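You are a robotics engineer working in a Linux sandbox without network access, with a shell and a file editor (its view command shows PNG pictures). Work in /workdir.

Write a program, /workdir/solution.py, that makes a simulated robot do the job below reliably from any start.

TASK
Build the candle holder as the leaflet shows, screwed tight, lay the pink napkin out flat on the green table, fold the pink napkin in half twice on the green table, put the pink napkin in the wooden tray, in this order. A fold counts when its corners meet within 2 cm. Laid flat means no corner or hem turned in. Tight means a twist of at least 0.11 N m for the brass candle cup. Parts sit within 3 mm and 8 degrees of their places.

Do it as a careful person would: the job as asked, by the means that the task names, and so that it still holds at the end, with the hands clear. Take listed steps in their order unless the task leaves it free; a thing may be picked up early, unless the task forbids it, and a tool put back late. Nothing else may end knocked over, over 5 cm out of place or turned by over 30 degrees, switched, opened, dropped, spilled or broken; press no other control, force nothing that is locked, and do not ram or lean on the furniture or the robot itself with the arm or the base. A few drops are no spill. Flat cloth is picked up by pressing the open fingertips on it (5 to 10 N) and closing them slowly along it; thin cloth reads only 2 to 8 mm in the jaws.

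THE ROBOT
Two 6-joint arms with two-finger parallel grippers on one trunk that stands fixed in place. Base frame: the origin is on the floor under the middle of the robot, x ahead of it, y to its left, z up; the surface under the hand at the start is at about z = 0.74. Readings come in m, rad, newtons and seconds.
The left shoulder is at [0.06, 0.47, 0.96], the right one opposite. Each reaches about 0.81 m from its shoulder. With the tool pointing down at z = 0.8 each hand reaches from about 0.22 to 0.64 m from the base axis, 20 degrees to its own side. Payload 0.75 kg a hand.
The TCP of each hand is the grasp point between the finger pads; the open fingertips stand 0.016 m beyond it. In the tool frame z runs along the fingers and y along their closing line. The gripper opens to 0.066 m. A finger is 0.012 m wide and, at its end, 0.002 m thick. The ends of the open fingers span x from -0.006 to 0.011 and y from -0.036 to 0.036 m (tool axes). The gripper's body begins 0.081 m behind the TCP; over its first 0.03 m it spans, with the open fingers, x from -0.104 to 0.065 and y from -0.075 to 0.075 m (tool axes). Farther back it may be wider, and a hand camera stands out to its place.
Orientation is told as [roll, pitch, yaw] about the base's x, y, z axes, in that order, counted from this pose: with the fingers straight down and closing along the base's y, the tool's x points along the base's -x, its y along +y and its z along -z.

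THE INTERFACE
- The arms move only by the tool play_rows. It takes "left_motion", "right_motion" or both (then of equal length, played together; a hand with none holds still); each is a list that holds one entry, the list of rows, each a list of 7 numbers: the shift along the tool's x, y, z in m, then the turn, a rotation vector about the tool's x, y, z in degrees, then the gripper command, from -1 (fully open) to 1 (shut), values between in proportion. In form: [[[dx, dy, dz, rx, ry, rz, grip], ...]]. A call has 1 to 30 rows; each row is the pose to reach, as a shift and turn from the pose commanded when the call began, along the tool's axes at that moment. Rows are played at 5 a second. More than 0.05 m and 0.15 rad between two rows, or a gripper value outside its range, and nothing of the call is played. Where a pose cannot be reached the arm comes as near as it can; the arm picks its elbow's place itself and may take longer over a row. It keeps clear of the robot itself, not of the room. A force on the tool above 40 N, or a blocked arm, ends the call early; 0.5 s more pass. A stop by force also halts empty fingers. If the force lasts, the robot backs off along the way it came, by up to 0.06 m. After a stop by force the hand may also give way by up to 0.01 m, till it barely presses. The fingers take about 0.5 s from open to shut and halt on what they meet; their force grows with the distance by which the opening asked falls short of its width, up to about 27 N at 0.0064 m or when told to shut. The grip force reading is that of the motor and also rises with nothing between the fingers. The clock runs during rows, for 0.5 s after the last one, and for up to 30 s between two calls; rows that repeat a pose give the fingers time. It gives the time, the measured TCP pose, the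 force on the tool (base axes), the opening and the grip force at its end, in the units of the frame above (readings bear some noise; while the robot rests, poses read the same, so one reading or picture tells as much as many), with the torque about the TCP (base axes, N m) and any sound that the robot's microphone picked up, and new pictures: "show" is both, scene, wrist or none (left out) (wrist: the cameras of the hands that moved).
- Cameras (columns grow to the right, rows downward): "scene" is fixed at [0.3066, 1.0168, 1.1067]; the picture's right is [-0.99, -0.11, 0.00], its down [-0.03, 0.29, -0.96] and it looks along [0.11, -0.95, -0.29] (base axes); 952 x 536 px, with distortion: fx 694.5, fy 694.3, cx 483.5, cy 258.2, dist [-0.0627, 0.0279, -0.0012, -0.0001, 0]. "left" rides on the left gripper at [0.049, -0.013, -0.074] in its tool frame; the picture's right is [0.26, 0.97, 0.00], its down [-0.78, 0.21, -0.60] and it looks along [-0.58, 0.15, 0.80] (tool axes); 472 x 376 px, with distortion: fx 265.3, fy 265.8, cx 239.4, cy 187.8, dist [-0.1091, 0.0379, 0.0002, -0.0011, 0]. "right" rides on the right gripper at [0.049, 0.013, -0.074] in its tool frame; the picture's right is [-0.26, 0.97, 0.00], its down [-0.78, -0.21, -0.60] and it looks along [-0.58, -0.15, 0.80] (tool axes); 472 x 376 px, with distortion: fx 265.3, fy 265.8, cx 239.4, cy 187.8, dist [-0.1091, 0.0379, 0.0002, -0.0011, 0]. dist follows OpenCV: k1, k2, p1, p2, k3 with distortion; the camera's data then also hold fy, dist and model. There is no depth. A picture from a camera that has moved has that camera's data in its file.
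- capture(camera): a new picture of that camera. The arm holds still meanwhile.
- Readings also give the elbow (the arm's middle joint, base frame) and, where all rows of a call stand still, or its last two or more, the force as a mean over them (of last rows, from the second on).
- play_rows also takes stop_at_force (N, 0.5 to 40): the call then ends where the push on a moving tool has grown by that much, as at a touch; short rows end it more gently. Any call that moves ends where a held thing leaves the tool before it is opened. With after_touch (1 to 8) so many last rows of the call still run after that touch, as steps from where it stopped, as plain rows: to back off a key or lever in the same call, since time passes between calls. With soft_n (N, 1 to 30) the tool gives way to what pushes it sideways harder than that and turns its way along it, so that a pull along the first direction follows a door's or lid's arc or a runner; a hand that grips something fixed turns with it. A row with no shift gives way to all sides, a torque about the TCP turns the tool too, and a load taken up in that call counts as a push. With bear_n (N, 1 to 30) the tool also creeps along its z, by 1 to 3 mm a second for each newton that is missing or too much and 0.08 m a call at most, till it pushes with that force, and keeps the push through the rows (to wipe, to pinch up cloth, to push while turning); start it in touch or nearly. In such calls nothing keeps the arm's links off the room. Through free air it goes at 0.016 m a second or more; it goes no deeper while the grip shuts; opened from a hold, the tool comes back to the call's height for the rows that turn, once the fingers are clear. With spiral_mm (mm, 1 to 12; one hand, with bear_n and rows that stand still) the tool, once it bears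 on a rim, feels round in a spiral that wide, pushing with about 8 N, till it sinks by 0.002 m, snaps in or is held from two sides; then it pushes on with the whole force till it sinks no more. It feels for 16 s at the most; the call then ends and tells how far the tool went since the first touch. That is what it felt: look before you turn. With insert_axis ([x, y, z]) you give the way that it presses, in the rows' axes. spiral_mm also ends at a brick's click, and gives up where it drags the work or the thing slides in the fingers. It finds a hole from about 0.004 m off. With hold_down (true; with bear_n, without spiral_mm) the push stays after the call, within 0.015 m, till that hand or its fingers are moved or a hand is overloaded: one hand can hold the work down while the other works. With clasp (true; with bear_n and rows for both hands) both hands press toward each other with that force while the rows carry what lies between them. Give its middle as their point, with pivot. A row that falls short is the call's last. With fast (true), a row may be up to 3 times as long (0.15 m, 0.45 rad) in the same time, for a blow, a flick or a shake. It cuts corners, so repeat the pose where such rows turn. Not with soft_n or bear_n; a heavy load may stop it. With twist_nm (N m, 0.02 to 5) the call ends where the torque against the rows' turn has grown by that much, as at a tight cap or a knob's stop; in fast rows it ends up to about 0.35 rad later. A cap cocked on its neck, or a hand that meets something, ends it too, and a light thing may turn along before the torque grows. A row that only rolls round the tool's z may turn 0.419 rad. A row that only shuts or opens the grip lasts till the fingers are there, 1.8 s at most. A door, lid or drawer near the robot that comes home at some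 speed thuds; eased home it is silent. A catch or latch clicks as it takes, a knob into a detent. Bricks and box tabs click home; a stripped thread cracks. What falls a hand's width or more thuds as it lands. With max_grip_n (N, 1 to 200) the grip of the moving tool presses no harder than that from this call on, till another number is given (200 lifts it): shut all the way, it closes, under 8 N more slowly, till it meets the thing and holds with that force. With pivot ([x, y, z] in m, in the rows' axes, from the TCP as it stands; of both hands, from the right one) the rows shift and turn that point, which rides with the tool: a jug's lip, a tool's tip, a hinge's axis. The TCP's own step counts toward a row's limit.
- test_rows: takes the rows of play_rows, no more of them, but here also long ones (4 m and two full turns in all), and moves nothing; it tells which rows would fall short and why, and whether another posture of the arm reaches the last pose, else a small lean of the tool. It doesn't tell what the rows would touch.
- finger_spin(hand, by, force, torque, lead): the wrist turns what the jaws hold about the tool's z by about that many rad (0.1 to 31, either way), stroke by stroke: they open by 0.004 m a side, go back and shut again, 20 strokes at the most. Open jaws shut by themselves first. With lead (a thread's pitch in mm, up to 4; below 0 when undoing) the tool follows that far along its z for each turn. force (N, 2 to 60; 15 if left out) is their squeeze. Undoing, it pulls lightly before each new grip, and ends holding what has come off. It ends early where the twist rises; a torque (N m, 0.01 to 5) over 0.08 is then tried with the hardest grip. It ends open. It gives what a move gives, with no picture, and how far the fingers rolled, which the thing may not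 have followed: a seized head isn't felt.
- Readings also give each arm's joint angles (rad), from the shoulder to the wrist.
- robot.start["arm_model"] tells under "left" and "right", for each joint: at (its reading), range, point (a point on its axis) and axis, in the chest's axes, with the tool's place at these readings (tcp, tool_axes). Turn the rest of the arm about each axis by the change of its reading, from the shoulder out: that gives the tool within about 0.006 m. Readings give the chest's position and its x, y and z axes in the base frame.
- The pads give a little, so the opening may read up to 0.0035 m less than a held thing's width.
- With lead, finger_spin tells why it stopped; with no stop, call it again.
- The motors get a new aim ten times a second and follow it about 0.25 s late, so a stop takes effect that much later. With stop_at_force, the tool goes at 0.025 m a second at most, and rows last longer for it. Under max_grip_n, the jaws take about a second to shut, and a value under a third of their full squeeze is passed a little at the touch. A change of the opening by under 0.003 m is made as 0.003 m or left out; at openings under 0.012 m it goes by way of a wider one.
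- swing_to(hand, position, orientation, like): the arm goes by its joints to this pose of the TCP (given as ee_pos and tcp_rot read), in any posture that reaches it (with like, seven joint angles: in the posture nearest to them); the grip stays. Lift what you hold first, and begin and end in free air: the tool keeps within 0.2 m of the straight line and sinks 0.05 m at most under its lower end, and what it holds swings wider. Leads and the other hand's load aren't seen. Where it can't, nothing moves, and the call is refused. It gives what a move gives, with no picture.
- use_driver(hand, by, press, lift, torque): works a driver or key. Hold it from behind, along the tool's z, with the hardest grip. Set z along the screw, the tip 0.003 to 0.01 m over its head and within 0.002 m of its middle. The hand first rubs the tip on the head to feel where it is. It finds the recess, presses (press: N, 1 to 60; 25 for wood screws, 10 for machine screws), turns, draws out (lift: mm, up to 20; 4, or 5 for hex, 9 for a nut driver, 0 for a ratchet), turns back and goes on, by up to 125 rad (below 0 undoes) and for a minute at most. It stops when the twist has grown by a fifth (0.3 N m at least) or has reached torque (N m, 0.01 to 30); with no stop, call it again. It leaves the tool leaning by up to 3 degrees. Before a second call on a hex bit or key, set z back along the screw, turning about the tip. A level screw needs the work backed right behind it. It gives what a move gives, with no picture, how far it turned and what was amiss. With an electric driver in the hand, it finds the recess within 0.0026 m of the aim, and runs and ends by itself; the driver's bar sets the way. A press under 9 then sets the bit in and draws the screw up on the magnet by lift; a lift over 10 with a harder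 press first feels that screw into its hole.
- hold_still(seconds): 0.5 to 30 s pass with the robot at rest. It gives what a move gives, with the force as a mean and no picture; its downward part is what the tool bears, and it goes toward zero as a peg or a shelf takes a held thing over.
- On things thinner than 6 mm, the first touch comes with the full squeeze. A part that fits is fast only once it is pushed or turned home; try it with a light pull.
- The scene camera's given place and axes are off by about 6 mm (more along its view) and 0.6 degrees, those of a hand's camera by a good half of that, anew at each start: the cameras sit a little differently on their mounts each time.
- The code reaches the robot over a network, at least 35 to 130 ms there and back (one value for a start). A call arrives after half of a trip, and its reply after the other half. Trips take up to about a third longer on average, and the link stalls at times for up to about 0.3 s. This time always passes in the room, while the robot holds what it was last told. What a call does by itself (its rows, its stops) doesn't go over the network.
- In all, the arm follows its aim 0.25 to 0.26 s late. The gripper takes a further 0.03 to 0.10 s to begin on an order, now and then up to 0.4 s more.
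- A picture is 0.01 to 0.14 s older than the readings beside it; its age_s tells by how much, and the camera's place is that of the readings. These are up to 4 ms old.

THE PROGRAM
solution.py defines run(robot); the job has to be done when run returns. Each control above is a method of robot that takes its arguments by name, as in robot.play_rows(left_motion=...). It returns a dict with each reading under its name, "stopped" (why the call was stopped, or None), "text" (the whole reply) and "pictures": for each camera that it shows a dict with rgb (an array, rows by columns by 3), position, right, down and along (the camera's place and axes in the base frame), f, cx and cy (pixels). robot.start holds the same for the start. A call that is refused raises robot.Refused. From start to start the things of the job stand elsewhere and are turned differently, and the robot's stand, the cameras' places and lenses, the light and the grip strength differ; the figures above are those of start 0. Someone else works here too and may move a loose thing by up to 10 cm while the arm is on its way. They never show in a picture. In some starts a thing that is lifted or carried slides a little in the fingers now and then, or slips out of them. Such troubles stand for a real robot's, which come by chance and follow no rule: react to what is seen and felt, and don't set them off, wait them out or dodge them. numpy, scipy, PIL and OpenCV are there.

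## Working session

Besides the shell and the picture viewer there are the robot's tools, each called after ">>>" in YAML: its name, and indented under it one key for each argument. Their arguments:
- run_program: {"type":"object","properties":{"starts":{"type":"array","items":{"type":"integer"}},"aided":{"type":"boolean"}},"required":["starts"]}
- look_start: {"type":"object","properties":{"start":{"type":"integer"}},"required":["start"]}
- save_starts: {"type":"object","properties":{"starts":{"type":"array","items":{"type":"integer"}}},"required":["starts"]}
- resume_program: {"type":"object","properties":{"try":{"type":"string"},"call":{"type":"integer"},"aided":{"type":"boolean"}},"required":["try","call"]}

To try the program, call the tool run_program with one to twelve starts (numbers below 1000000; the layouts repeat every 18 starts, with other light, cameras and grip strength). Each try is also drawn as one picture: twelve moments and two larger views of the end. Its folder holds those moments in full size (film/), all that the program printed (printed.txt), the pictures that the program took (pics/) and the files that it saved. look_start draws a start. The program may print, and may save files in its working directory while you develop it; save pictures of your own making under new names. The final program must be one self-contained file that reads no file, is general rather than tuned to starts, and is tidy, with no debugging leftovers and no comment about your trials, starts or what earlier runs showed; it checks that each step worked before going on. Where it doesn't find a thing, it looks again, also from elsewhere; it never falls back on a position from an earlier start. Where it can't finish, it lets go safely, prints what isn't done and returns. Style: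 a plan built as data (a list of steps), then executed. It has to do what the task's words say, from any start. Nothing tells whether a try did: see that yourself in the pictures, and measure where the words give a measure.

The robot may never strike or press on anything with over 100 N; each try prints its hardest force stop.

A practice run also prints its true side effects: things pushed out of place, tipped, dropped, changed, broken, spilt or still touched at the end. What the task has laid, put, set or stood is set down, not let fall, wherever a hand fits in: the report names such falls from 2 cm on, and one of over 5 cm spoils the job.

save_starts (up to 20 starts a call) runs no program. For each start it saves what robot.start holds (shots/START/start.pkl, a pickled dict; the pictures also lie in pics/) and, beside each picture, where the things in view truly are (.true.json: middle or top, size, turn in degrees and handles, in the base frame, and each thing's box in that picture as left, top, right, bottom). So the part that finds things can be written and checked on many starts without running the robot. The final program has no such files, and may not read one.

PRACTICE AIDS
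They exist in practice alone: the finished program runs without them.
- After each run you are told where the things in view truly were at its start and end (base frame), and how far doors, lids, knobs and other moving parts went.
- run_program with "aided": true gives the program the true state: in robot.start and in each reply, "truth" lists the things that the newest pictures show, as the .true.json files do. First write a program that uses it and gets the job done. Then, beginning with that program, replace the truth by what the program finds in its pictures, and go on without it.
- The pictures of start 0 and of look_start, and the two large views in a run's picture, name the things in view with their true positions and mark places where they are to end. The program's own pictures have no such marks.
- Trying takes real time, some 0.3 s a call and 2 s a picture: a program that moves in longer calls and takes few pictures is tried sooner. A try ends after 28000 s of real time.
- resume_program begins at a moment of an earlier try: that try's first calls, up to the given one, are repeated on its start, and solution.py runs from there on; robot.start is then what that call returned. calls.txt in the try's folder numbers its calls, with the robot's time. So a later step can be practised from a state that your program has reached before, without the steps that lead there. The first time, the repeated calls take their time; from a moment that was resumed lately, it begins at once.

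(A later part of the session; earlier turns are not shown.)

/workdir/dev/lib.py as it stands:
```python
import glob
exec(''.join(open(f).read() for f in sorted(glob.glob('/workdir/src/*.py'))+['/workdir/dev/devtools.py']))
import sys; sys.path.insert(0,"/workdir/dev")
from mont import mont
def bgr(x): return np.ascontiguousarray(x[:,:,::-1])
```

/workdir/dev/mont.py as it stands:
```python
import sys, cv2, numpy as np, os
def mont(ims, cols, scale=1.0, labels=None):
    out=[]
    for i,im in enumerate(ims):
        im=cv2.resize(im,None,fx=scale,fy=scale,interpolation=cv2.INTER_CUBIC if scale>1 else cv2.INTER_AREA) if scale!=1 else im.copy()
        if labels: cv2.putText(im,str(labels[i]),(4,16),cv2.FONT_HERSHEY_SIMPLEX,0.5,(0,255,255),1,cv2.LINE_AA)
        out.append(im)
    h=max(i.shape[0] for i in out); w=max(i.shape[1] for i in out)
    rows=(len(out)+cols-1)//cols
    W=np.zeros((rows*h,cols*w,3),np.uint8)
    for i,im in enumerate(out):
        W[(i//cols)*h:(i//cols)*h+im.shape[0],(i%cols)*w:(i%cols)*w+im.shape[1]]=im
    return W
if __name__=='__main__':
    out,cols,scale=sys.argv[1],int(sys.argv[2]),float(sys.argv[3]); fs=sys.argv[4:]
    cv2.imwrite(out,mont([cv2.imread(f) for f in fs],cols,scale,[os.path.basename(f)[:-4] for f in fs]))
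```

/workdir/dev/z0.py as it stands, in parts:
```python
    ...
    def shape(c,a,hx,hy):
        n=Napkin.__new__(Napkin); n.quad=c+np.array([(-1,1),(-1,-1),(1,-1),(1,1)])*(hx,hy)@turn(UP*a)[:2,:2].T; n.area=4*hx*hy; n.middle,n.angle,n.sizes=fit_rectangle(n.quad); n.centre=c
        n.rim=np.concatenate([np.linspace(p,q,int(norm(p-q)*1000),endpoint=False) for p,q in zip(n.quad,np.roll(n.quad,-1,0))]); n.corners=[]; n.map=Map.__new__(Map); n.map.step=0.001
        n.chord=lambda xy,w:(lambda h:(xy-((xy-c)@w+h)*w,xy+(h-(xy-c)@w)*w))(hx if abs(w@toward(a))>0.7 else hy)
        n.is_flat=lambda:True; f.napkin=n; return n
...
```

```bash
cd /workdir; cat src/60_napkin_seeing.py; cat src/80_plan.py
```

```text
# --------------------------------------------------------------------------------------------
# Seeing the napkin
# --------------------------------------------------------------------------------------------

SIDE = 0.32             # of the napkin
CHECK = 0.04            # the spacing of its white lines
HEM_GAP = 0.05          # of the fingers as they pinch a hem


def line_offset(view, xy, way):
    """How far in this direction from a place the nearest white line across it runs, or 0 if none shows."""
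    offsets, along = np.arange(-0.017, 0.0171, 0.0005), np.arange(-0.03, 0.03, 0.001)
    places = xy + offsets[:, None, None] * way + along[:, None] * across(way)
    points = np.dstack([places, np.full(places.shape[:2], TABLE_Z + 0.003)])
    tint = view.sample(view.tint, points)
    good = (view.sample(view.free.astype(np.float32), points) > 0.99) & is_cloth(tint)
    good = good.mean(0) > 0.95
    if good.sum() < 8:
        return 0.0
    red = np.convolve(np.median(tint[:, good, 0], 1), np.ones(9) / 9, "valid")
    return offsets[4 + red.argmin()] if np.median(red) - red.min() > 0.05 else 0.0


class Corner:
    """A corner of the napkin's outline, with the directions of its two sides: the second lies left of the first."""

    def __init__(self, xy, first, second, index):
        self.xy, self.first, self.second, self.index = xy, first, second, index
        self.score = 0.0


class Napkin:
    """The napkin as it lies, from views of the hands' cameras."""

    def __init__(self, views, centre, half=0.3):
        self.map = top = Map(views, centre, half)
        pink = grown(grown(top.anywhere(is_pink), -2), 9)
        mask = grown(grown(pink & is_cloth(top.tint), 3), -3)
        mask = grown(grown(mask, -2), 2)
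        if mask.sum() < 3000:
            raise Again("the napkin is not in view")
        self.rim = top.outline(mask)
        self.mask = np.zeros(mask.shape, np.uint8)
        cv2.fillPoly(self.mask, [np.round((self.rim - top.origin)[:, ::-1] / top.step).astype(np.int32)], 1)
        self.area = self.mask.sum() * top.step ** 2
        self.centre = top.xy[self.mask > 0].mean(0)
        self.whole = top.read(grown(top.known, -3), self.rim).mean() > 0.99
        self.corners = self.find_corners()
        self.quad = self.find_quad()
        self.middle, self.angle, self.sizes = fit_rectangle(self.rim)

    def bend(self, steps):
        """How far the rim turns to the left at each of its places, over this many steps to either side."""
        ahead, behind = np.roll(self.rim, -steps, 0) - self.rim, self.rim - np.roll(self.rim, steps, 0)
        return wrap(np.arctan2(ahead[:, 1], ahead[:, 0]) - np.arctan2(behind[:, 1], behind[:, 0]))

    def find_quad(self):
        """The four places on the rim that span most: near left, near right, far right and far left."""
        quad = self.rim[(self.rim @ [[-1, -1, 1, 1], [1, -1, -1, 1]]).argmax(0)]
        for k in list(range(4)) * 3:
            quad[k] = self.rim[(self.rim @ across(quad[k - 1] - quad[k - 3])).argmax()]
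        return np.roll(quad, -int((quad @ [-1, 1]).argmax()), 0)

    def hems(self, way):
        """The likeliest ends of a hem that faces this way, or of a sound one beside it: a score and two steps along the rim."""
        count = len(self.rim)
        worth, sound = 0.5 * np.clip(self.bend(28), 0, 1.5), np.zeros(count, bool)
        for corner in self.corners:
            worth[corner.index] += 0.1 + corner.score
            sound[corner.index] = corner.score > 0.45
        ends = np.union1d(np.arange(0, count, 14), [corner.index for corner in self.corners]).astype(int)
        first, last = (grid.ravel() for grid in np.meshgrid(ends, ends))
        steps = (last - first) % count
        length, facing = steps * self.map.step, unit(self.rim[last] - self.rim[first]) @ across(way)
        sound = sound[first] & sound[last] & (np.abs(length - SIDE + 0.005) < 0.025)
        score = worth[first] + worth[last] + 2 * facing - 0.5 * ((length - 0.3) / 0.07) ** 2 + 1.8 * sound
        spread = self.area > 0.72 * SIDE ** 2
        if spread:      # what is turned in comes out best if it trails, so the hem should run between the short sides
            longer = self.sides - (np.roll(self.sides, 1) + np.roll(self.sides, -1)) / 2
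            apart = (self.rim[first] + self.rim[last])[:, None] - self.quad - np.roll(self.quad, 1, 0)
            score += np.clip(longer / 0.009, -4, 2.5)[np.linalg.norm(apart, axis=2).argmin(1)]
        order = np.argsort(-score)
        order = order[((length > 0.18) & (length < 0.42) & (facing > np.where(sound | spread, -0.25, 0.3)))[order]][:90]
        return list(zip(score[order], first[order], first[order] + steps[order]))

    def depth(self, xy):
        """How far inside the rim a place lies."""
        return cv2.pointPolygonTest(self.rim.astype(np.float32), tuple(xy), True)

    def spot(self, end, way):
        """Going this way along the rim from a hem's end, the first place where both open fingers stand well on the cloth.

        Returns how far that is, the place, and the rim's direction there.
        """
        for steps in range(31, 56, 3):
            before, here, after = self.rim[(end + way * steps + np.array([-18, 0, 18])) % len(self.rim)]
            line = unit(after - before)
            place = here + 0.012 * across(line)
            if min(self.depth(place + side * HEM_GAP / 2 * line) for side in (1, -1)) > 0.007:
                break
        return steps * self.map.step, place, line

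    @property
    def sides(self):
        return np.linalg.norm(self.quad - np.roll(self.quad, 1, 0), axis=1)

    @property
    def diagonals(self):
        return np.linalg.norm(self.quad[:2] - self.quad[2:], axis=1)

    @property
    def missing(self):
        """How far short the outline stays of each place where two of its sides would meet."""
        ends = [int(np.linalg.norm(self.rim - corner, axis=1).argmin()) for corner in self.quad]
        gaps = []
        for end in ends:
            lines = []
            for way in (1, -1):
                points = self.rim[(end + way * np.arange(45, 130)) % len(self.rim)]
                lines.append((points.mean(0), np.linalg.svd(points - points.mean(0), full_matrices=False)[2][0]))
            (a, first), (b, second) = lines
            meeting = a + first * np.linalg.lstsq(np.c_[first, -second], b - a, rcond=None)[0][0]
            gaps.append(np.linalg.norm(self.rim - meeting, axis=1).min())
        return np.array(gaps)

    def chord(self, xy, way):
        """The ends of the straight cut through the napkin that passes this place in this direction."""
        steps = np.arange(-0.25, 0.25, 0.001)
        places = xy + steps[:, None, None] * way + np.linspace(-0.02, 0.02, 9)[:, None] * across(way)
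        inside = steps[self.map.read(self.mask, places).mean(1) > 0.5]
        return xy + inside[0] * way, xy + inside[-1] * way

    def is_open(self):
        """Whether it is spread so far that all four corners show."""
        return self.area > 0.88 * SIDE ** 2 and sum(corner.score > 0.12 for corner in self.corners) >= 4

    def is_flat(self):
        """A corner or hem that is turned in would blunt the outline, or shorten a side or a diagonal."""
        return (self.is_open() and self.area > 0.95 * SIDE ** 2 and self.missing.max() < 0.0145
                and self.sides.min() > SIDE - 0.024 and self.diagonals.min() > 1.414 * SIDE - 0.02)

    def is_folded(self, *sizes):
        """Whether it fills a rectangle of about these sizes. Layers that do not meet would cover more."""
        spare = np.sort(self.sizes) - sorted(sizes)
        return -0.015 < spare.min() and spare.max() < 0.028 and abs(self.area - math.prod(sizes)) < 0.0026

    def find_corners(self):
        """The sharp turns of the outline, scored by how much they look like a true corner lying flat."""
        rim, bend, corners = self.rim, self.bend(18), []
        peak = bend >= np.max([np.roll(bend, k) for k in range(-12, 13)], 0)
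        for index in np.flatnonzero(peak & (bend > 0.7)):
            lines = []
            for way in (1, -1):
                points = rim[(index + way * np.arange(5, 34)) % len(rim)]
                direction = np.linalg.svd(points - points.mean(0), full_matrices=False)[2][0]
                lines.append((points.mean(0), direction * np.sign(direction @ (points[-1] - points[0]))))
            (a, first), (b, second) = lines
            xy = rim[index]
            if across(first) @ second > 0.6:
                xy = a + first * np.linalg.solve(np.c_[first, -second], b - a)[0]
            corner = Corner(xy if norm(xy - rim[index]) < 0.01 else rim[index], first, second, index)
            corner.score = self.likeness(corner) * math.exp(-(first @ second / 0.4) ** 2)
            corners.append(corner)
        return sorted(corners, key=lambda corner: -corner.score)

    def likeness(self, corner):
        """How well the white lines near a corner run along both of its sides, as they do at a hem."""
        steps = np.arange(0.002, 0.056, 0.002)
        u, v = np.meshgrid(steps, steps, indexing="ij")
        places = corner.xy + u[..., None] * corner.first + v[..., None] * corner.second
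        best = 0.0
        for tint, seen in zip(self.map.tints, self.map.seen):
            white = -np.clip(self.map.read(tint[..., 0], places), 0.15, 0.55)
            if self.map.read(seen, places).mean() < 0.97 or white.std() < 1e-4:
                continue
            lines = [np.exp(-(((steps - shift + CHECK / 2) % CHECK - CHECK / 2) / 0.0035) ** 2)
                     for shift in np.arange(-0.002, 0.008, 0.002)]
            for a in lines:
                for b in lines:
                    best = max(best, np.corrcoef(np.maximum.outer(a, b).ravel(), white.ravel())[0, 1])
        return best
# --------------------------------------------------------------------------------------------
# The plan
# --------------------------------------------------------------------------------------------

@dataclasses.dataclass(eq=False)
class Step:
    """One step of the job. Its action checks its own result and raises if that is amiss."""

    name: str
    action: object
    recover: object         # what is done before another try
    undone: str = None      # the step to go back to when the work so far no longer holds
    tries: int = 8


def make_plan(builder, folder):
    build, relook, flat = builder.recover, folder.look, "lay the napkin out flat"
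    return [Step("pull the napkin off the parts", folder.uncover, relook),
            Step("set the foot where there is room", builder.set_foot, build),
            Step("find the stud", builder.look_at_holder, build),
            Step("put the leaf collar on the stud", functools.partial(builder.thread, COLLAR), build),
            Step("put the berry ring on the stud", functools.partial(builder.thread, RING), build),
            Step("put the drip dish on the stud", functools.partial(builder.thread, DISH), build),
            Step("screw the candle cup tight", builder.screw_cup, build),
            Step("move the holder out of the way", builder.clear_holder, build),
            Step("stand the candle in its cup", builder.stand_candle, build),
            Step("find room for the napkin", folder.choose_site, relook),
            Step(flat, folder.lay_flat, None, tries=20),
            Step("fold the napkin in half", folder.fold_once, relook, flat),
            Step("fold the napkin in half again", folder.fold_again, relook, flat),
            Step("find the tray", folder.find_tray, None),
            Step("put the napkin in the tray", folder.put_in_tray, relook, flat)]


def execute(plan):
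    """Do the steps in their order, trying again after a mishap. Returns the steps that are not done."""
    names, mishaps, index, mend = [step.name for step in plan], dict.fromkeys(plan, 0), 0, None
    while index < len(plan):
        step = plan[index]
        say("W STEP", step.name)
        try:
            if mend:
                mend()
            step.action()
            index, mend = index + 1, None
        except Failed as trouble:
            say("W AGAIN", trouble)
            print(f"{step.name}: {trouble}")
            mishaps[step] += 1
            if not isinstance(trouble, Again) or mishaps[step] == step.tries:
                break
            if isinstance(trouble, Undone):
                index, mend = names.index(step.undone), None
            else:
                mend = step.recover
    return names[index:]
```

```bash
cd /workdir; python3 dev/r2.py 048 | cut -c1-260 | head -230
```

```text
048_start1
   43 sw-1 L297 t0.7 [37,34] F14/16 w2.1/2.1 -> A0.95 272/306/314/297 m4/10/2/28
   58 sw-1 L310 t-0.0 [31,31] F16/14 w0.0/2.1 ! -> A0.94 273/301/315/301 m9/8/2/22
   80 sw-1 L307 t-0.0 [31,34] F20/20 w2.1/2.1 -> A1.00 318/314/315/304 m3/4/1/10
   104 sw-1 L320 t0.0 [31,34] r17 F14/16 w2.1/2.1 -> A0.99 315/306/314/304 m0/9/1/12
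   129 FOLD1 F13/12 w2.1/2.1 -> A0.51 163/327 m7/6/3/5 gap 5
   148 FOLD2 F13/20 w12.6/3.3 ! -> A0.50 157/308/157/304 m8/4/3/6
   174 sw1 L315 t0.2 [31,31] r32 F18/13 w3.3/3.3 -> A0.51 166/321/154/299 m5/2/11/2
   200 sw-1 L326 t0.0 [31,31] r29 r22 F14/14 w1.5/2.4 -> A0.48 162/318/149/302 m2/5/9/16
   222 sw-1 L326 t-0.0 [34,34] F15/16 w7.2/2.4 LOST -> A0.51 159/302/150/318 m2/6/7/14
048_start4
   43 sw-1 L316 t0.5 [31,34] F9/11 w2.5/1.8 -> A0.97 300/319/311/309 m4/6/3/11
   65 FOLD1 F13/9 w1.8/2.0 -> A0.49 161/331 m4/4/0/8 gap 5
   86 FOLD2 F6/13 w2.2/2.2 ! -> A0.50 153/310/155/310 m11/2/1/0
   107 sw1 L331 t0.2 [34,34] F9/10 w2.0/2.1 -> A0.84 247/300/281/315 m5/1/6/19
   129 sw-1 L314 t-0.1 [31,34] F8/12 w2.2/2.2 -> A1.01 315/320/313/312 m4/2/6/5
   151 FOLD1 F8/9 w1.7/2.2 -> A0.51 167/331 m5/8/6/3 gap 8
   173 FOLD2 F12/17 w2.9/2.7 -> A0.26 174/162 m2/10/4/6 gap 12
   202 TRAY r28 F20 w3.1 -> A0.24 165/161 m8/3/3/11 gap 15
048_start10
   57 sw-1 L310 t0.4 [55,34] F11/13 w1.7/2.0 -> A0.88 332/297/311/271 m12/1/0/55
   79 sw-1 L315 t1.6 [31,31] F12/14 w1.7/1.7 -> A0.99 314/316/311/306 m2/3/9/6
   100 FOLD1 F14/11 w2.0/1.7 -> A0.50 162/329 m6/3/6/1 gap 14
   122 FOLD2 F18/15 w2.6/2.6 -> A0.25 168/162 m2/0/6/5 gap 33
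   149 TRAY F16 w2.3 -> A0.26 171/165 m5/2/7/12 gap 17
048_start11
   43 sw1 L275 t-0.4 [31,37] F10/15 w2.7/2.7 -> A0.41 215/151/135/282 m9/11/20/87
   68 sw-1 L282 t0.8 [37,31] F7/12 w1.9/1.9 -> A0.78 281/241/276/248 m10/2/3/24
   92 sw-1 L284 t1.6 [40,31] r24 F9/17 w2.3/1.9 -> A0.80 249/306/314/224 m10/2/22/0
   116 sw-1 L315 t0.0 [49,34] r34 F15/20 w1.9/1.5 -> A0.95 310/270/320/292 m3/3/5/19
   139 sw1 L364 t-0.7 [31,31] F14/18 w1.9/1.9 -> A0.61 237/222/250/232 m24/2/16/10
   166 sw-1 L315 t0.4 [31,31] r24 F9/20 w1.5/1.9 -> A0.76 266/250/290/231 m5/25/1/9
   188 sw1 L336 t-0.7 [31,31] F11/17 w3.4/1.9 -> A0.63 159/223/326/219 m13/12/1/23
   213 sw-1 L336 t-0.8 [31,40] F15/15 w1.9/2.3 -> A0.84 209/295/311/292 m16/24/2/11
   235 sw1 L309 t0.3 [31,31] F16/17 w2.3/1.5 -> A0.97 258/314/317/303 m19/9/3/6
   257 sw-1 L253 t-0.2 [31,34] F10/17 w1.9/1.9 -> A0.90 306/267/321/256 m35/4/2/0
048_start15
   47 sw-1 L240 t-1.2 [31,55] F11/11 w3.0/13.3 LOST -> A0.29 114/177/143/212 m32/4/94/19
   73 sw1 L298 t1.0 [34,55] F13/9 w3.4/1.9 -> A0.35 154/147/182/263 m0/12/10/105
   95 sw-1 L350 t0.4 [31,37] F18/10 w1.9/1.9 -> A0.54 184/239/253/231 m13/7/14/21
   117 sw-1 L290 t0.1 [55,34] F12/9 w2.3/1.9 -> A0.70 221/308/284/241 m14/19/3/9
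   140 sw1 L302 t-1.4 [31,34] F15/11 w1.9/1.9 -> A0.96 294/293/301/319 m12/8/9/2
   162 sw1 L323 t0.0 [31,31] F18/7 w1.9/1.9 -> A0.98 294/297/300/320 m13/7/5/9
   179 sw-1 L319 t-0.0 [34,46] r23 F10/12 w0.4/1.9 ! -> A0.97 302/307/301/311 m8/8/5/9
   203 sw-1 L303 t0.0 [31,31] r18 F10/14 w2.3/2.7 -> A0.95 304/267/308/316 m5/10/6/11
   215 sq -> A0.90 300/257/302/316 m3/10/5/12
   227 sq -> A0.89 299/252/299/317 m3/4/6/13
   239 sq -> A0.95 303/275/315/313 m11/17/5/10
048_start22
   48 sw-1 L315 t0.5 [31,31] F7/15 w2.0/1.7 -> A0.94 294/317/311/268 m2/6/1/27
   70 sw-1 L321 t0.0 [31,31] F7/10 w2.0/2.0 -> A1.00 311/318/313/309 m2/2/1/9
   87 sw1 L315 t-1.5 [31,31] F9/8 w0.0/1.7 ! -> A0.95 314/306/277/317 m2/12/2/11
   109 sw1 L324 t-0.1 [31,31] F10/16 w2.0/2.0 -> A0.84 267/293/275/311 m7/7/19/6
   133 sw-1 L324 t-0.0 [31,31] r24 F15/11 w2.2/2.2 -> A0.98 298/321/313/291 m1/2/7/11
   157 sw-1 L326 t0.0 [34,34] r40 F8/16 w2.0/2.2 -> A1.01 312/320/315/310 m2/2/4/7
   181 FOLD1 F5/12 w1.7/2.2 -> A0.50 167/330 m5/7/1/6 gap 12
   198 FOLD2 F17/13 w12.3/3.9 ! -> A0.50 155/307/154/316 m4/3/1/8
   223 sw1 L326 t0.1 [31,31] F11/14 w2.0/2.0 -> A0.47 155/277/141/323 m8/18/27/16
   248 sw-1 L289 t0.2 [34,34] F8/13 w2.0/2.2 -> A0.38 173/243/110/257 m29/8/13/9
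048_start29
   43 sw1 L270 t-0.4 [31,37] F10/16 w2.7/2.7 -> A0.45 204/172/153/297 m24/11/20/105
   68 sw-1 L338 t0.7 [55,31] F13/9 w2.1/2.1 -> A0.86 287/301/306/248 m26/4/1/14
   91 sw-1 L309 t1.6 [34,31] F12/13 w2.1/12.0 -> A0.97 307/316/307/292 m3/3/9/18
   115 sw-1 L321 t-0.0 [34,31] r21 F21/19 w2.1/1.8 -> A0.94 297/274/314/298 m15/4/9/19
   140 sw-1 L321 t1.6 [31,31] r18 F14/13 w1.8/2.1 -> A0.95 302/309/301/300 m2/6/20/8
   164 sw-1 L316 t-0.0 [34,31] r18 F12/18 w2.4/2.1 -> A0.91 286/313/301/284 m12/5/21/3
   188 sw-1 L322 t-0.0 [34,31] r22 F15/12 w2.1/2.1 -> A0.91 285/312/302/296 m14/5/20/3
   210 sw-1 L319 t-0.0 [31,31] F12/18 w2.1/2.1 -> A0.90 285/310/301/290 m13/8/21/1
   232 sw-1 L317 t-0.0 [34,31] F13/12 w2.1/2.1 -> A0.85 289/274/291/291 m10/15/21/2
   254 sw1 L287 t-0.0 [34,31] F12/16 w2.4/1.5 -> A0.82 275/265/307/279 m9/12/15/1
048_start40
   43 sw-1 L316 t0.5 [31,34] F10/11 w1.8/1.8 -> A0.97 313/302/303/310 m3/7/4/10
   65 FOLD1 F8/11 w2.1/2.3 -> A0.50 162/331 m3/5/0/9 gap 8
   82 FOLD2 F10/15 w2.5/2.5 ! -> A0.49 155/314/155/301 m4/4/3/8
   104 sw1 L319 t0.2 [31,31] F10/10 w1.8/2.1 -> A0.99 304/311/313/319 m3/5/3/6
   125 FOLD1 F7/10 w1.6/2.3 -> A0.52 169/334 m1/8/2/6 gap 6
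   142 FOLD2 F17/18 w2.5/2.5 ! -> A0.49 166/311/157/292 m3/6/3/4
   163 sw1 L317 t0.1 [43,31] F10/20 w1.6/2.8 -> A0.49 203/225/143/310 m14/2/10/24
   185 sw1 L325 t0.1 [31,37] F9/9 w1.8/2.1 -> A0.52 236/225/142/282 m22/2/1/18
   210 sw-1 L358 t-0.7 [34,31] F10/11 w1.8/1.6 -> A0.79 310/295/243/230 m6/12/5/4
   225 sw-1 L314 t-1.8 [31,31] F17/10 w2.1/0.0 ! -> A0.79 310/288/243/234 m3/9/12/2
   240 sw-1 L298 t-0.0 [37,31] F15/13 w1.8/0.0 ! -> A0.79 302/284/238/237 m7/11/15/4
   262 sw-1 L312 t-1.8 [31,31] F17/10 w1.8/2.1 -> A0.97 299/316/305/257 m4/10/29/12
048_start47
   46 sw1 L271 t-0.3 [31,37] F11/14 w2.4/2.1 -> A0.43 218/121/214/292 m16/23/16/62
   73 sw-1 L345 t0.7 [31,31] r27 F16/16 w1.8/1.8 -> A0.74 229/306/273/252 m0/19/4/35
   95 sw-1 L311 t-0.1 [31,31] F15/10 w2.8/2.1 -> A0.79 258/278/299/250 m17/0/7/8
   118 sw1 L308 t-1.5 [31,34] F10/16 w1.8/2.4 -> A0.77 310/232/264/303 m17/9/27/17
   141 sw-1 L323 t-1.3 [34,31] F12/11 w1.8/3.2 -> A0.77 303/272/230/265 m8/18/0/28
   164 sw1 L323 t1.4 [31,34] F6/9 w1.8/2.1 -> A0.76 306/224/281/300 m10/11/4/15
   187 sw-1 L315 t-1.4 [34,31] F12/14 w1.8/2.8 -> A0.87 308/298/269/250 m4/8/26/7
   212 sw-1 L311 t-1.7 [31,34] r19 F16/11 w1.8/2.1 -> A0.90 307/311/295/275 m4/19/11/9
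   224 sq -> A0.87 301/305/307/279 m2/11/8/10
048_start51
   48 sw-1 L252 t-1.1 [31,55] F11/10 w2.2/1.9 -> A0.59 286/193/245/173 m5/12/6/2
   73 sw1 L291 t0.0 [31,31] F13/12 w1.9/1.9 -> A0.69 217/217/267/279 m1/1/19/12
   95 sw1 L299 t-0.0 [31,43] F16/14 w2.7/2.4 -> A0.73 217/256/310/295 m6/5/22/31
   118 sw-1 L307 t1.2 [34,31] F11/8 w2.2/1.9 -> A0.92 314/313/319/242 m5/2/3/4
   140 sw-1 L334 t-1.6 [31,31] F16/12 w2.4/1.9 -> A0.88 305/306/279/301 m6/10/1/8
   152 sq -> A0.96 309/311/303/316 m5/13/1/9
   175 FOLD1 F12/5 w1.9/1.6 -> A0.52 166/330 m7/5/3/9 gap 8
   192 FOLD2 F13/19 w1.9/3.2 ! -> A0.50 157/310/159/284 m8/7/4/6
   213 sw1 L292 t0.1 [31,34] F11/10 w1.9/1.9 -> A0.93 277/301/302/314 m9/6/2/12
   225 sq -> A0.97 303/306/307/314 m10/4/3/9
   247 sw-1 L314 t-0.0 [31,34] F11/14 w2.2/2.2 -> A1.00 308/313/313/313 m5/4/2/11
   269 sw-1 L321 t0.0 [31,31] F16/13 w1.9/2.2 -> A1.01 302/315/312/320 m2/5/3/11
048_start58
   43 sw-1 L318 t0.5 [31,34] F10/11 w1.8/1.6 -> A0.99 308/316/309/313 m4/9/3/10
   65 FOLD1 F10/14 w1.6/1.9 -> A0.50 160/335 m12/5/0/6 gap 12
   82 FOLD2 F12/15 w10.4/3.5 ! -> A0.50 155/312/150/298 m12/3/9/6
   105 sw1 L326 t0.1 [31,40] r21 F8/10 w3.2/2.5 -> A0.47 148/267/157/314 m1/9/15/4
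   130 sw1 L330 t0.0 [34,34] F8/12 w1.8/1.8 -> A0.87 283/284/263/307 m4/1/9/8
   152 sw-1 L321 t0.1 [31,31] F10/9 w1.9/1.9 -> A1.01 310/319/314/315 m4/5/4/8
   174 sw-1 L322 t0.0 [31,34] F10/23 w2.1/2.0 -> A1.02 315/321/315/313 m6/3/4/6
   196 sw1 L332 t0.0 [55,31] F15/13 w1.8/1.9 -> A0.81 259/273/283/315 m7/1/14/13
   218 sw1 L328 t0.0 [31,43] F8/13 w1.9/1.9 -> A0.88 284/277/315/318 m5/1/8/6
   240 sw1 L327 t-0.0 [31,37] F8/10 w1.6/1.9 -> A0.86 287/242/304/311 m25/2/9/3
   266 sw-1 L310 t1.4 [31,31] F14/17 w11.8/2.1 -> A0.94 281/313/309/311 m9/18/9/5
048_start65
   43 sw1 L269 t-0.4 [31,37] F14/12 w2.9/2.1 -> A0.36 158/141/181/297 m0/11/46/102
   68 sw-1 L330 t0.4 [34,31] F12/11 w13.3/2.2 -> A0.54 161/306/302/184 m10/8/3/6
   90 sw1 L310 t-1.0 [31,34] F11/15 w1.9/1.9 -> A0.84 317/186/317/317 m21/8/4/10
   112 sw1 L321 t0.0 [31,31] F10/11 w1.9/2.2 -> A0.88 294/250/301/314 m11/9/4/16
   134 sw1 L317 t0.0 [31,31] F10/11 w1.9/1.9 -> A0.82 322/227/278/271 m16/13/9/12
   157 sw-1 L299 t-1.4 [34,31] F12/15 w3.6/3.3 -> A0.75 307/304/202/266 m15/25/18/3
   180 sw1 L310 t1.3 [34,31] F16/13 w1.9/1.9 -> A0.88 310/248/290/309 m9/21/2/17
   195 sw1 L313 t-0.1 [31,34] F13/16 w0.0/1.9 ! -> A0.89 307/249/291/307 m8/21/4/21
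   217 sw1 L311 t-0.1 [31,31] F17/11 w1.9/1.9 -> A0.87 295/251/283/313 m1/20/0/10
   240 sw-1 L303 t-1.5 [31,31] F10/16 w2.2/2.5 -> A0.86 311/312/262/255 m6/19/20/1
```

```bash
cd /workdir; cat dev/r2.py; cat dev/devtools.py; cat dev/z8.py; cat dev/t4.py; cat dev/t8.py
```

```text
"""compact story"""
import sys,re,glob,ast,numpy as np,itertools
for d in sorted(glob.glob(f'/workdir/runs/{sys.argv[1]}_start*'),key=lambda s:int(s.split('start')[1])):
    if sys.argv[2:] and d.split('start')[1] not in sys.argv[2:]: continue
    print(d.split('/')[-1]); acc=''; step=''
    for l in open(d+'/dev.txt').read().split('\n'):
        w=l.split()
        if l.startswith('W STEP'): step=l[7:]
        elif l.startswith('W sweep'): acc+=f"sw{w[2]} L{w[3]} t{float(w[5]):.1f} {l[l.index('['):l.index(']')+1].replace(' ','')} "
        elif l.startswith('W square'): acc+='sq '
        elif l.startswith('W fetch'): acc+='fetch '
        elif l.startswith('W fold'): acc+='FOLD2 ' if 'again' in step else 'FOLD1 '
        elif l.startswith('W carry kind'): acc+='TRAY '
        elif l.startswith('W regather'): acc+='r%d '%(1000*float(w[2]))
        elif l.startswith('W pinch'):
            g=[[float(x) for x in s.split(',')] for s in re.findall(r'\[([^\]]*)\]',l)]
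            acc+='F'+'/'.join('%d'%x for x in g[0])+' w'+'/'.join('%.1f'%(1000*x) for x in g[-1])+' '
        elif l.startswith('W carried'):
            if min(ast.literal_eval(l[10:l.index(']')+1]))<0.0008 and 'LOST' not in acc: acc+='LOST '
        elif l.startswith('W AGAIN'): acc+='! '
        elif l.startswith('LOOK'):
            g=re.findall(r'\[([^\[\]]*)\]',l); f=lambda s:'/'.join('%d'%float(x) for x in s.split())
            ex=''
            if '[[' in l and 'flat' not in step:
                c=np.array(ast.literal_eval(l[l.index('[['):])); gp=sorted(np.linalg.norm(a[:2]-b_[:2]) for a,b_ in itertools.combinations(c,2))
                ex=' gap %d'%(gp[-1] if gp[-1]<100 else gp[1])
            if acc: print('  ',w[1],acc+'-> A%.2f'%float(w[5]),f(g[0]) if 'flat' in step else f(g[2]),'m'+f(g[3])+ex)
            acc=''
    if acc: print('  ',acc)
# ---- development only ----
import pickle, time, os, sys
np.set_printoptions(precision=4, suppress=True, linewidth=170)
_LOG=open('dev.txt','w') if os.path.exists('.link') else sys.stdout
def say(*a):
    print(*a,file=_LOG,flush=True)
class Recorder:
    def __init__(s,robot):
        s._r=robot; s.start=robot.start; s.Refused=robot.Refused; s.n=0; s.truth={}; s._t(robot.start)
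        s.f=open('log.pkl','wb'); pickle.dump(('start',{},robot.start),s.f); s.t0=time.time(); s.time=robot.start.get('t',0)
    def _t(s,r):
        for t in r.get('truth') or []:
            if 'centre' in t: s.truth[t['name']]=t
    def __getattr__(s,name):
        def call(**kw):
            r=getattr(s._r,name)(**kw); s.n+=1; s._t(r); s.time=r.get('t',s.time)
            r2=dict(r)
            if r.get('pictures'):
                r2['pictures']={c:{**p,'rgb':cv2.imencode('.png',p['rgb'])[1]} for c,p in r['pictures'].items()}
            pickle.dump((name,kw,r2),s.f); s.f.flush()
            if name!='capture':
                hs=[h for h in('left','right') if h+'_motion' in kw or kw.get('hand')==h]
                say(f"  [{s.n}] t={s.time:.1f} rt={time.time()-s.t0:.0f} {name}",{k:v for k,v in kw.items() if 'motion' not in k} or '',*[f"{h[0]}:{len(kw.get(h+'_motion',[[]])[0])} {r[h+'_ee_pos']} F{r[h+'_force']} Tz{r[h+'_torque'][2]} w{r[h+'_width']}" for h in hs if h+'_ee_pos' in r],(r.get('stopped') or '')[:150],*[l for l in r['text'].split('\n') if ':' not in l[:32] and not l.startswith(('stopped','left joints','right joints'))],*[l for l in r['text'].split('\n') if l.startswith('sound')])
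            else: say(f"  [{s.n}] capture {kw['camera']}")
            return r
        return call
def read_log(path):
    out=[]
    with open(path+'/log.pkl','rb') as f:
        while True:
            try: x=pickle.load(f)
            except Exception: break
            if isinstance(x,list): return x
            for p in (x[2].get('pictures') or {}).values():
                if p['rgb'].ndim<3: p['rgb']=cv2.imdecode(p['rgb'],1)
            out.append(x)
    return out
class Replay:
    def __init__(s,start): s.start=start
def logged_views(path):
    L=read_log(path); body=Body(Replay(L[0][2])); V=[]
    for n,(name,kw,r) in enumerate(L):
        if 'left_ee_pos' in r: body.take(r)
        for c,p in (r.get('pictures') or {}).items():
            v=View(p,{'left':body.left,'right':body.right}.get(c)); v.n=n; v.cam=c; v.raw=p; v.truth={t['name']:t for t in r.get('truth') or [] if 'centre' in t}; V.append(v)
    return L,body,V
def dev_key(robot):
    return os.path.basename(os.getcwd()).split('_start')[1].split('_')[0]
def dev_cal(robot, body):
    """calibrate, or load the calibration when resumed"""
    f=f'/workdir/dev/cal/{dev_key(robot)}.pkl'
    if robot.start['t']>0.5 or (os.path.exists(f) and globals().get('SKIP_CAL')):
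        for a,c in zip(body.arms,pickle.load(open(f,'rb'))): a.offsets,a.mount,_,a.table=c
        return
    views,spots,share,unsure=calibrate(body); say('cal',len(spots),share,np.degrees(unsure))
    for a in body.arms: say(np.degrees(a.offsets),a.mount)
    pickle.dump([(a.offsets,a.mount,0,a.table) for a in body.arms],open(f,'wb'))
def load_cal(body,key,V=()):
    for a,c in zip(body.arms,pickle.load(open(f'/workdir/dev/cal/{key}.pkl','rb'))): a.offsets,a.mount,_,a.table=c
    for v in V: v.place()
def map_image(top):
    t=top.tint; g=t[...,2]-(t[...,0]+t[...,1])/3
    im=np.clip(np.exp(np.dstack([g+t[...,1]-0.1,g,g+t[...,0]-0.1]))*150,0,255).astype(np.uint8)*top.known[...,None].astype(np.uint8)
    return np.ascontiguousarray(im[::-1,::-1])
def map_px(top,xy):
    p=(np.asarray(xy)[...,:2]-top.origin)/top.step; n=len(top.xy)
    return np.round(np.stack([n-1-p[...,1],n-1-p[...,0]],-1)).astype(np.int32)
def draw_napkin(nap,truth=None,marks=()):
    top=nap.map; im=map_image(top); P=lambda xy:tuple(int(x) for x in map_px(top,xy))
    cv2.polylines(im,[map_px(top,nap.rim)],True,(255,120,0),1)
    for c in nap.corners:
        for d in (c.first,c.second): cv2.line(im,P(c.xy),P(c.xy+0.02*d),(0,0,0),1)
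        cv2.putText(im,f'{c.score:.2f}',P(c.xy-0.02*unit(c.first+c.second)+[0,0.012]),0,0.4,(0,0,160),1)
    if truth:
        for k,c in enumerate(truth['own_corners']): cv2.circle(im,P(c),2,(0,255,255),-1); cv2.putText(im,str(k),P(c),0,0.4,(0,255,255),1)
    for m in marks: cv2.circle(im,P(m),3,(0,200,0),-1)
    return im
TRUE_NAMES={'birch foot':'birch foot','leaf collar':'teal leaf collar','berry ring':'red berry ring','drip dish':'brass drip dish','candle cup':'brass candle cup','candle':'short red candle'}
def true_of(body,part):
    t=body.robot.truth.get(TRUE_NAMES[part.name])
    return np.array(t['centre'])-[0,0,TABLE_Z+part.height/2] if t else np.zeros(3)
def dev_survey(run):
    """views and spots of an earlier try's look round"""
    L,b,V=logged_views('/workdir/runs/'+run); load_cal(b,run.split('start')[1],V)
    vs=[v for v in V if v.arm and 0<v.n<28]
    return vs,adjust(vs,find_tracks(vs),b.arms)[0]
def dev_steps(b,steps):
    try:
        for f in steps:
            for k in range(6):
                try:
                    if k: b.recover()
                    f(); break
                except Again as e: say('W AGAIN',e)
            else: raise Failed('tries')
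    except Failed as e: say('W FAILED',e); print('failed',e)
def dev_corners(body):
    if not body.robot.truth: return ''
    body.view(); return [[round(x*1000) for x in (c[0],c[1],c[2]-TABLE_Z)] for c in body.robot.truth['pink napkin']['own_corners']]
def dev_look(f):
    n=f.napkin; r=f.body.robot; t=r.truth.get('pink napkin')
    cv2.imwrite(f'nap{r.n:03d}.png',draw_napkin(n,t,n.quad))
    say('LOOK',r.n,'rt',round(time.time()-r.t0),'area',round(n.area/SIDE**2,3),(n.sides*1000).round(),(n.diagonals*1000).round(),(n.sizes*1000).round(),(n.missing*1000).round(),n.whole,*([t['lies_open'],t['top_z'],[[round(x*1000) for x in (c[0],c[1],c[2]-TABLE_Z)] for c in t['own_corners']]] if t else []))
    if time.time()-r.t0>r.__dict__.get('limit',1e9): raise Late()
def dev_variant(body): return VARIANTS.get(int(dev_key(body.robot)),0)
VARIANTS={}
def dev_save(robot,room,b,f):
    d=dict(places={p.name:v for p,v in room.places.items()},built=[p.name for p in room.built],leaflet=room.leaflet and (room.leaflet.middle,room.leaflet.axes,room.leaflet.half),tray=room.tray,edge=room.edge,space=room.space,level=b.level,site=f.site,hem=f.swept,centre=f.napkin.centre)
    pickle.dump(d,open(f'state{robot.n:03d}.pkl','wb'))
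def dev_restore(body,path):
    d=pickle.load(open('/workdir/runs/'+path,'rb')); P={p.name:p for p in PARTS}
    room=Room.__new__(Room); room.places={P[n]:v for n,v in d['places'].items()}; room.built=[P[n] for n in d['built']]; room.leaflet=d['leaflet'] and Box(*d['leaflet'])
    room.tray,room.edge,room.space=d['tray'],d['edge'],d['space']; room.map=Map.__new__(Map); room.map.step=0.004; room.map.xy=np.array([-0.1,-0.55])+0.004*np.stack(np.mgrid[:300,:300],-1)
    b=Builder(body,room); b.level=d['level']; f=Folder.__new__(Folder); f.body,f.room,f.site,f.swept=body,room,d['site'],d['hem'] if isinstance(d['hem'],list) else [FAR]; f.napkin=Napkin.__new__(Napkin); f.napkin.centre=d['centre']
    return room,b,f
def dev_execute(robot,room,b,f,plan,limit=1e9):
    def wrap_(step,act=None):
        act=step.action
        def go():
            dev_save(robot,room,b,f); act()
        step.action=go
    for s in plan: wrap_(s)
    robot.limit=limit
    try: left=execute(plan)
    except Late: left=['late']
    say('W LEFT',left); print('left:',left[:1],'rt',round(time.time()-robot.t0))
class Late(Exception): pass
def dev_lays(f,poses,site,least):
    if least<0.002 or not f.body.robot.truth: return
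    d=np.r_[toward(site[1]),0]; sh=lambda P,w,h=0:{a:(p[0]+w*d+h*UP,p[1]) for a,p in P.items()}
    say('W B push back'); f.carry([sh(poses[-1],0.015)],0.05)
    say('W C no drag'); f.carry([poses[-2],sh(poses[-4],-0.02)],0.12,rest=3); f.carry([sh(poses[-3],-0.03),sh(poses[-2],-0.003),poses[-1]],0.1)
    say('W D again'); f.carry([poses[-2],poses[-4]],0.12,rest=3); f.carry(poses[-3:],0.1)
KEYS=[4,22,40,58,11,29,47,65,1,10,15,51]
VARIANTS=dict(zip(KEYS,[0,1,3,1,1,0,3,0,1,0,1,0]))
def run(robot):
    robot,body,room,b,f=dev_setup(robot)
    dev_execute(robot,room,b,f,make_plan(b,f)[9:15],1250)
"""large top views: batch s:n ..."""
exec(open('/workdir/dev/lib.py').read())
ims=[];names=[]
for a in sys.argv[2:]:
    s,n=a.split(':'); n=int(n); L,b,V=logged_views(f'runs/{sys.argv[1]}_start{s}'); load_cal(b,s,V)
    vs=[v for v in V if n-1<=v.n<=n and v.arm]
    t=vs[-1].truth.get('pink napkin') or vs[0].truth['pink napkin']; c=np.array(t['own_corners'])
    top=Map(vs,c.mean(0)[:2],0.185,step=0.00055); im=map_image(top)
    for k,p in enumerate(c): cv2.circle(im,tuple(int(x) for x in map_px(top,p)),3,(0,255,255),-1)
    ims.append(im); names.append(a); del L,V
cv2.imwrite('v/a.png',mont(ims,2,1,names))
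"""hand pictures by call number: run n..."""
exec(open('/workdir/dev/lib.py').read())
L,b,V=logged_views('runs/'+sys.argv[1]); ns=[int(a) for a in sys.argv[3:]]
if not ns: print([(v.n,v.cam[0]) for v in V])
else:
    vs=[v for v in V if v.n in ns]; cv2.imwrite('v/a.png',mont([bgr(v.rgb) for v in vs],int(sys.argv[2]),min(1,1420/472/int(sys.argv[2])),[f'{v.n}{v.cam[0]}' for v in vs]))
```

```bash
cd /workdir; for s in 1 22 51 58 29 15; do echo == $s; grep '^LOOK' runs/048_start$s/dev.txt | awk '$6>0.94' | cut -c1-230; done; cat dev/d1.py dev/d2.py dev/d3.py
```

```text
== 1
LOOK 43 rt 199 area 0.947 [272. 306. 314. 297.] [434. 406.] [320. 322.] [ 4. 10.  2. 28.] True 0.94 0.765 [[554, 146, 1], [610, -146, 1], [288, -146, 1], [300, 171, 7]]
LOOK 58 rt 279 area 0.945 [273. 301. 315. 301.] [428. 412.] [324. 317.] [ 9.  8.  2. 22.] True 0.94 0.764 [[552, 148, 1], [608, -148, 1], [285, -152, 1], [291, 157, 7]]
LOOK 80 rt 412 area 1.002 [318. 314. 315. 304.] [441. 444.] [333. 325.] [ 3.  4.  1. 10.] True 0.98 0.754 [[609, 166, 14], [619, -151, 1], [294, -158, 1], [295, 166, 6]]
LOOK 104 rt 532 area 0.993 [315. 306. 314. 304.] [440. 437.] [324. 324.] [ 0.  9.  1. 12.] True 0.98 0.753 [[602, 165, 13], [620, -152, 1], [297, -158, 1], [289, 158, 7]]
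== 22
LOOK 48 rt 208 area 0.944 [294. 317. 311. 268.] [427. 413.] [318. 329.] [ 2.  6.  1. 27.] True 0.93 0.766 [[499, 183, 1], [567, -87, 1], [243, -115, 1], [241, 206, 1]]
LOOK 70 rt 348 area 0.996 [311. 318. 313. 309.] [438. 447.] [325. 330.] [2. 2. 1. 9.] True 0.98 0.752 [[561, 220, 12], [569, -95, 1], [244, -105, 1], [245, 217, 1]]
LOOK 87 rt 433 area 0.954 [314. 306. 277. 317.] [433. 425.] [321. 326.] [ 2. 12.  2. 11.] True 0.94 0.756 [[554, 200, 10], [538, -121, 1], [251, -108, 1], [233, 201, 1]]
LOOK 133 rt 664 area 0.981 [298. 321. 313. 291.] [436. 428.] [320. 327.] [ 1.  2.  7. 11.] True 0.97 0.762 [[523, 206, 1], [570, -94, 1], [245, -114, 1], [246, 213, 1]]
LOOK 157 rt 795 area 1.008 [312. 320. 315. 310.] [439. 450.] [323. 329.] [2. 2. 4. 7.] True 0.98 0.752 [[564, 220, 12], [571, -95, 1], [244, -108, 1], [247, 217, 2]]
== 51
LOOK 152 rt 778 area 0.965 [309. 311. 303. 316.] [437. 440.] [322. 325.] [ 5. 13.  1.  9.] True 0.95 0.76 [[290, 190, 1], [604, 175, 10], [591, -140, 1], [284, -129, 10]]
LOOK 225 rt 1089 area 0.971 [303. 306. 307. 314.] [446. 423.] [317. 331.] [10.  4.  3.  9.] True 0.96 0.751 [[314, 201, 3], [618, 169, 9], [620, -139, 2], [306, -116, 9]]
LOOK 247 rt 1190 area 1.003 [308. 313. 313. 313.] [448. 435.] [325. 324.] [ 5.  4.  2. 11.] True 0.99 0.75 [[284, 174, 2], [597, 159, 9], [612, -149, 2], [292, -148, 10]]
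LOOK 269 rt 1286 area 1.01 [302. 315. 312. 320.] [448. 435.] [325. 329.] [ 2.  5.  3. 11.] True 0.98 0.75 [[287, 185, 2], [600, 166, 9], [612, -141, 2], [292, -139, 10]]
== 58
LOOK 43 rt 206 area 0.992 [308. 316. 309. 313.] [440. 441.] [318. 329.] [ 4.  9.  3. 10.] True 0.97 0.752 [[563, 217, 12], [558, -100, 1], [236, -88, 1], [249, 231, 1]]
LOOK 152 rt 814 area 1.008 [310. 319. 314. 315.] [445. 444.] [325. 333.] [4. 5. 4. 8.] True 0.98 0.748 [[566, 210, 2], [572, -108, 4], [245, -113, 1], [246, 209, 6]]
LOOK 174 rt 917 area 1.021 [315. 321. 315. 313.] [446. 448.] [330. 331.] [6. 3. 4. 6.] True 1.0 0.747 [[578, 213, 2], [574, -106, 4], [246, -105, 1], [255, 221, 3]]
== 29
LOOK 91 rt 510 area 0.969 [307. 316. 307. 292.] [445. 418.] [323. 323.] [ 3.  3.  9. 18.] True 0.96 0.751 [[561, -156, 9], [242, -149, 5], [247, 177, 1], [536, 127, 1]]
LOOK 115 rt 630 area 0.945 [297. 274. 314. 298.] [419. 417.] [321. 319.] [15.  4.  9. 19.] True 0.94 0.757 [[572, -165, 5], [247, -162, 4], [249, 103, 1], [529, 123, 1]]
LOOK 140 rt 757 area 0.948 [302. 309. 301. 300.] [413. 444.] [322. 322.] [ 2.  6. 20.  8.] True 0.95 0.753 [[242, -163, 2], [244, 156, 5], [552, 170, 1], [532, -118, 1]]
== 15
LOOK 140 rt 913 area 0.96 [294. 293. 301. 319.] [424. 429.] [317. 328.] [12.  8.  9.  2.] True 0.94 0.767 [[320, 164, 8], [623, 176, 1], [624, -147, 1], [316, -129, 12]]
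LOOK 162 rt 1005 area 0.978 [294. 297. 300. 320.] [430. 427.] [319. 329.] [13.  7.  5.  9.] True 0.96 0.765 [[318, 177, 1], [612, 178, 1], [613, -134, 2], [308, -107, 13]]
LOOK 179 rt 1072 area 0.972 [302. 307. 301. 311.] [443. 420.] [320. 325.] [8. 8. 5. 9.] True 0.96 0.753 [[294, 197, 3], [603, 171, 1], [612, -130, 2], [307, -112, 13]]
LOOK 203 rt 1184 area 0.952 [304. 267. 308. 316.] [446. 397.] [323. 325.] [ 5. 10.  6. 11.] True 0.94 0.758 [[285, 178, 3], [595, 150, 1], [600, -156, 1], [318, -101, 0]]
LOOK 239 rt 1279 area 0.953 [303. 275. 315. 313.] [445. 407.] [322. 326.] [11. 17.  5. 10.] True 0.95 0.754 [[300, 171, 4], [607, 145, 0], [618, -157, 3], [319, -127, 1]]
"""dataset of looks while flattening"""
exec(open('/workdir/dev/lib.py').read())
import re,ast
os.makedirs('v/looks',exist_ok=True)
for d in sorted(sum([glob.glob(f'runs/{b}_start*') for b in sys.argv[1].split(',')],[]))[int(sys.argv[2])::2]:
    name=d.split('/')[1]
    if os.path.exists(f'v/looks/{name}.pkl') or not os.path.exists(d+'/dev.txt'): continue
    lines=open(d+'/dev.txt').read().split('\n'); step=''; looks=[]; acts=[]
    for l in lines:
        if l.startswith('W STEP'): step=l
        if 'flat' not in step: continue
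        if l.startswith(('W sweep','W square','W pinch','W tug')): acts.append(l)
        if l.startswith('LOOK') and '[[' in l: looks.append((int(l.split()[1]),acts,np.array(ast.literal_eval(l[l.index('[['):]))/1000)); acts=[]
    if not looks: continue
    L,b,V=logged_views(d); load_cal(b,name.split('start')[1],V); out=[]
    for n,acts,tc in looks:
        vs=[v for v in V if v.arm and n-1<=v.n<=n]
        try: nap=Napkin(vs,tc[:,:2].mean(0))
        except Again: continue
        out.append(dict(run=name,n=n,acts=acts,true=tc,rim=nap.rim,area=nap.area,centre=nap.centre,quad=nap.quad,corners=[(c.xy,c.first,c.second,c.index,c.score) for c in nap.corners],sizes=nap.sizes,angle=nap.angle,middle=nap.middle,step=nap.map.step))
    pickle.dump(out,open(f'v/looks/{name}.pkl','wb')); del L,V
exec(open('/workdir/dev/lib.py').read())
def mk(d):
    n=Napkin.__new__(Napkin); n.map=Map.__new__(Map); n.map.step=d['step']
    n.rim,n.area,n.centre,n.quad,n.sizes,n.angle,n.middle=[d[k] for k in('rim','area','centre','quad','sizes','angle','middle')]
    n.corners=[]
    for xy,a,b,i,s in d['corners']:
        c=Corner(xy,a,b,i); c.score=s; n.corners.append(c)
    return n
RUNS=[pickle.load(open(f,'rb')) for f in sorted(glob.glob('v/looks/*.pkl'))]
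exec(open('/workdir/dev/d2.py').read())
for run in RUNS:
    if not run or run[0]['run'][:3]<sys.argv[1]: continue
    print(run[0]['run'])
    for d in run:
        n=mk(d); t=d['true']; 
        act=' '.join((a.split()[1]+(' '+' '.join(a.split()[2:4]) if a.split()[1]=='sweep' else '')) if a.split()[1]!='pinch' else str([round(1000*float(x),1) for x in a[a.rindex('[')+1:-1].split(',')]) for a in d['acts'])
        ts=np.linalg.norm(t[:,:2]-np.roll(t[:,:2],1,0),axis=1)
        print('  ',d['n'],act[-46:].ljust(46),f'A{n.area/SIDE**2:.2f}',(1000*n.sides).round().astype(int),(1000*n.missing).round().astype(int),(1000*n.diagonals).round().astype(int),[round(c.score,1) for c in n.corners[:4]],'F' if n.is_flat() else 'O' if n.is_open() else '')
```

```bash
cd /workdir; cat dev/lib.py; python3 - <<'E'
import cv2,numpy as np
ims=[]
for s,n in [(1,80),(1,104),(22,70),(22,133),(51,247),(51,269),(58,152),(58,174)]:
    im=cv2.imread(f'runs/048_start{s}/nap{n:03d}.png'); h=im.shape[0]; im=im[h//2-200:h//2+200,h//2-200:h//2+200]; cv2.putText(im,f'{s}:{n}',(5,15),0,0.5,(255,255,255),1); ims.append(im)
cv2.imwrite('v/a.png',np.vstack([np.hstack(ims[:4]),np.hstack(ims[4:])]))
E
```

```text
import glob
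exec(''.join(open(f).read() for f in sorted(glob.glob('/workdir/src/*.py'))+['/workdir/dev/devtools.py']))
import sys; sys.path.insert(0,"/workdir/dev")
from mont import mont
def bgr(x): return np.ascontiguousarray(x[:,:,::-1])
```

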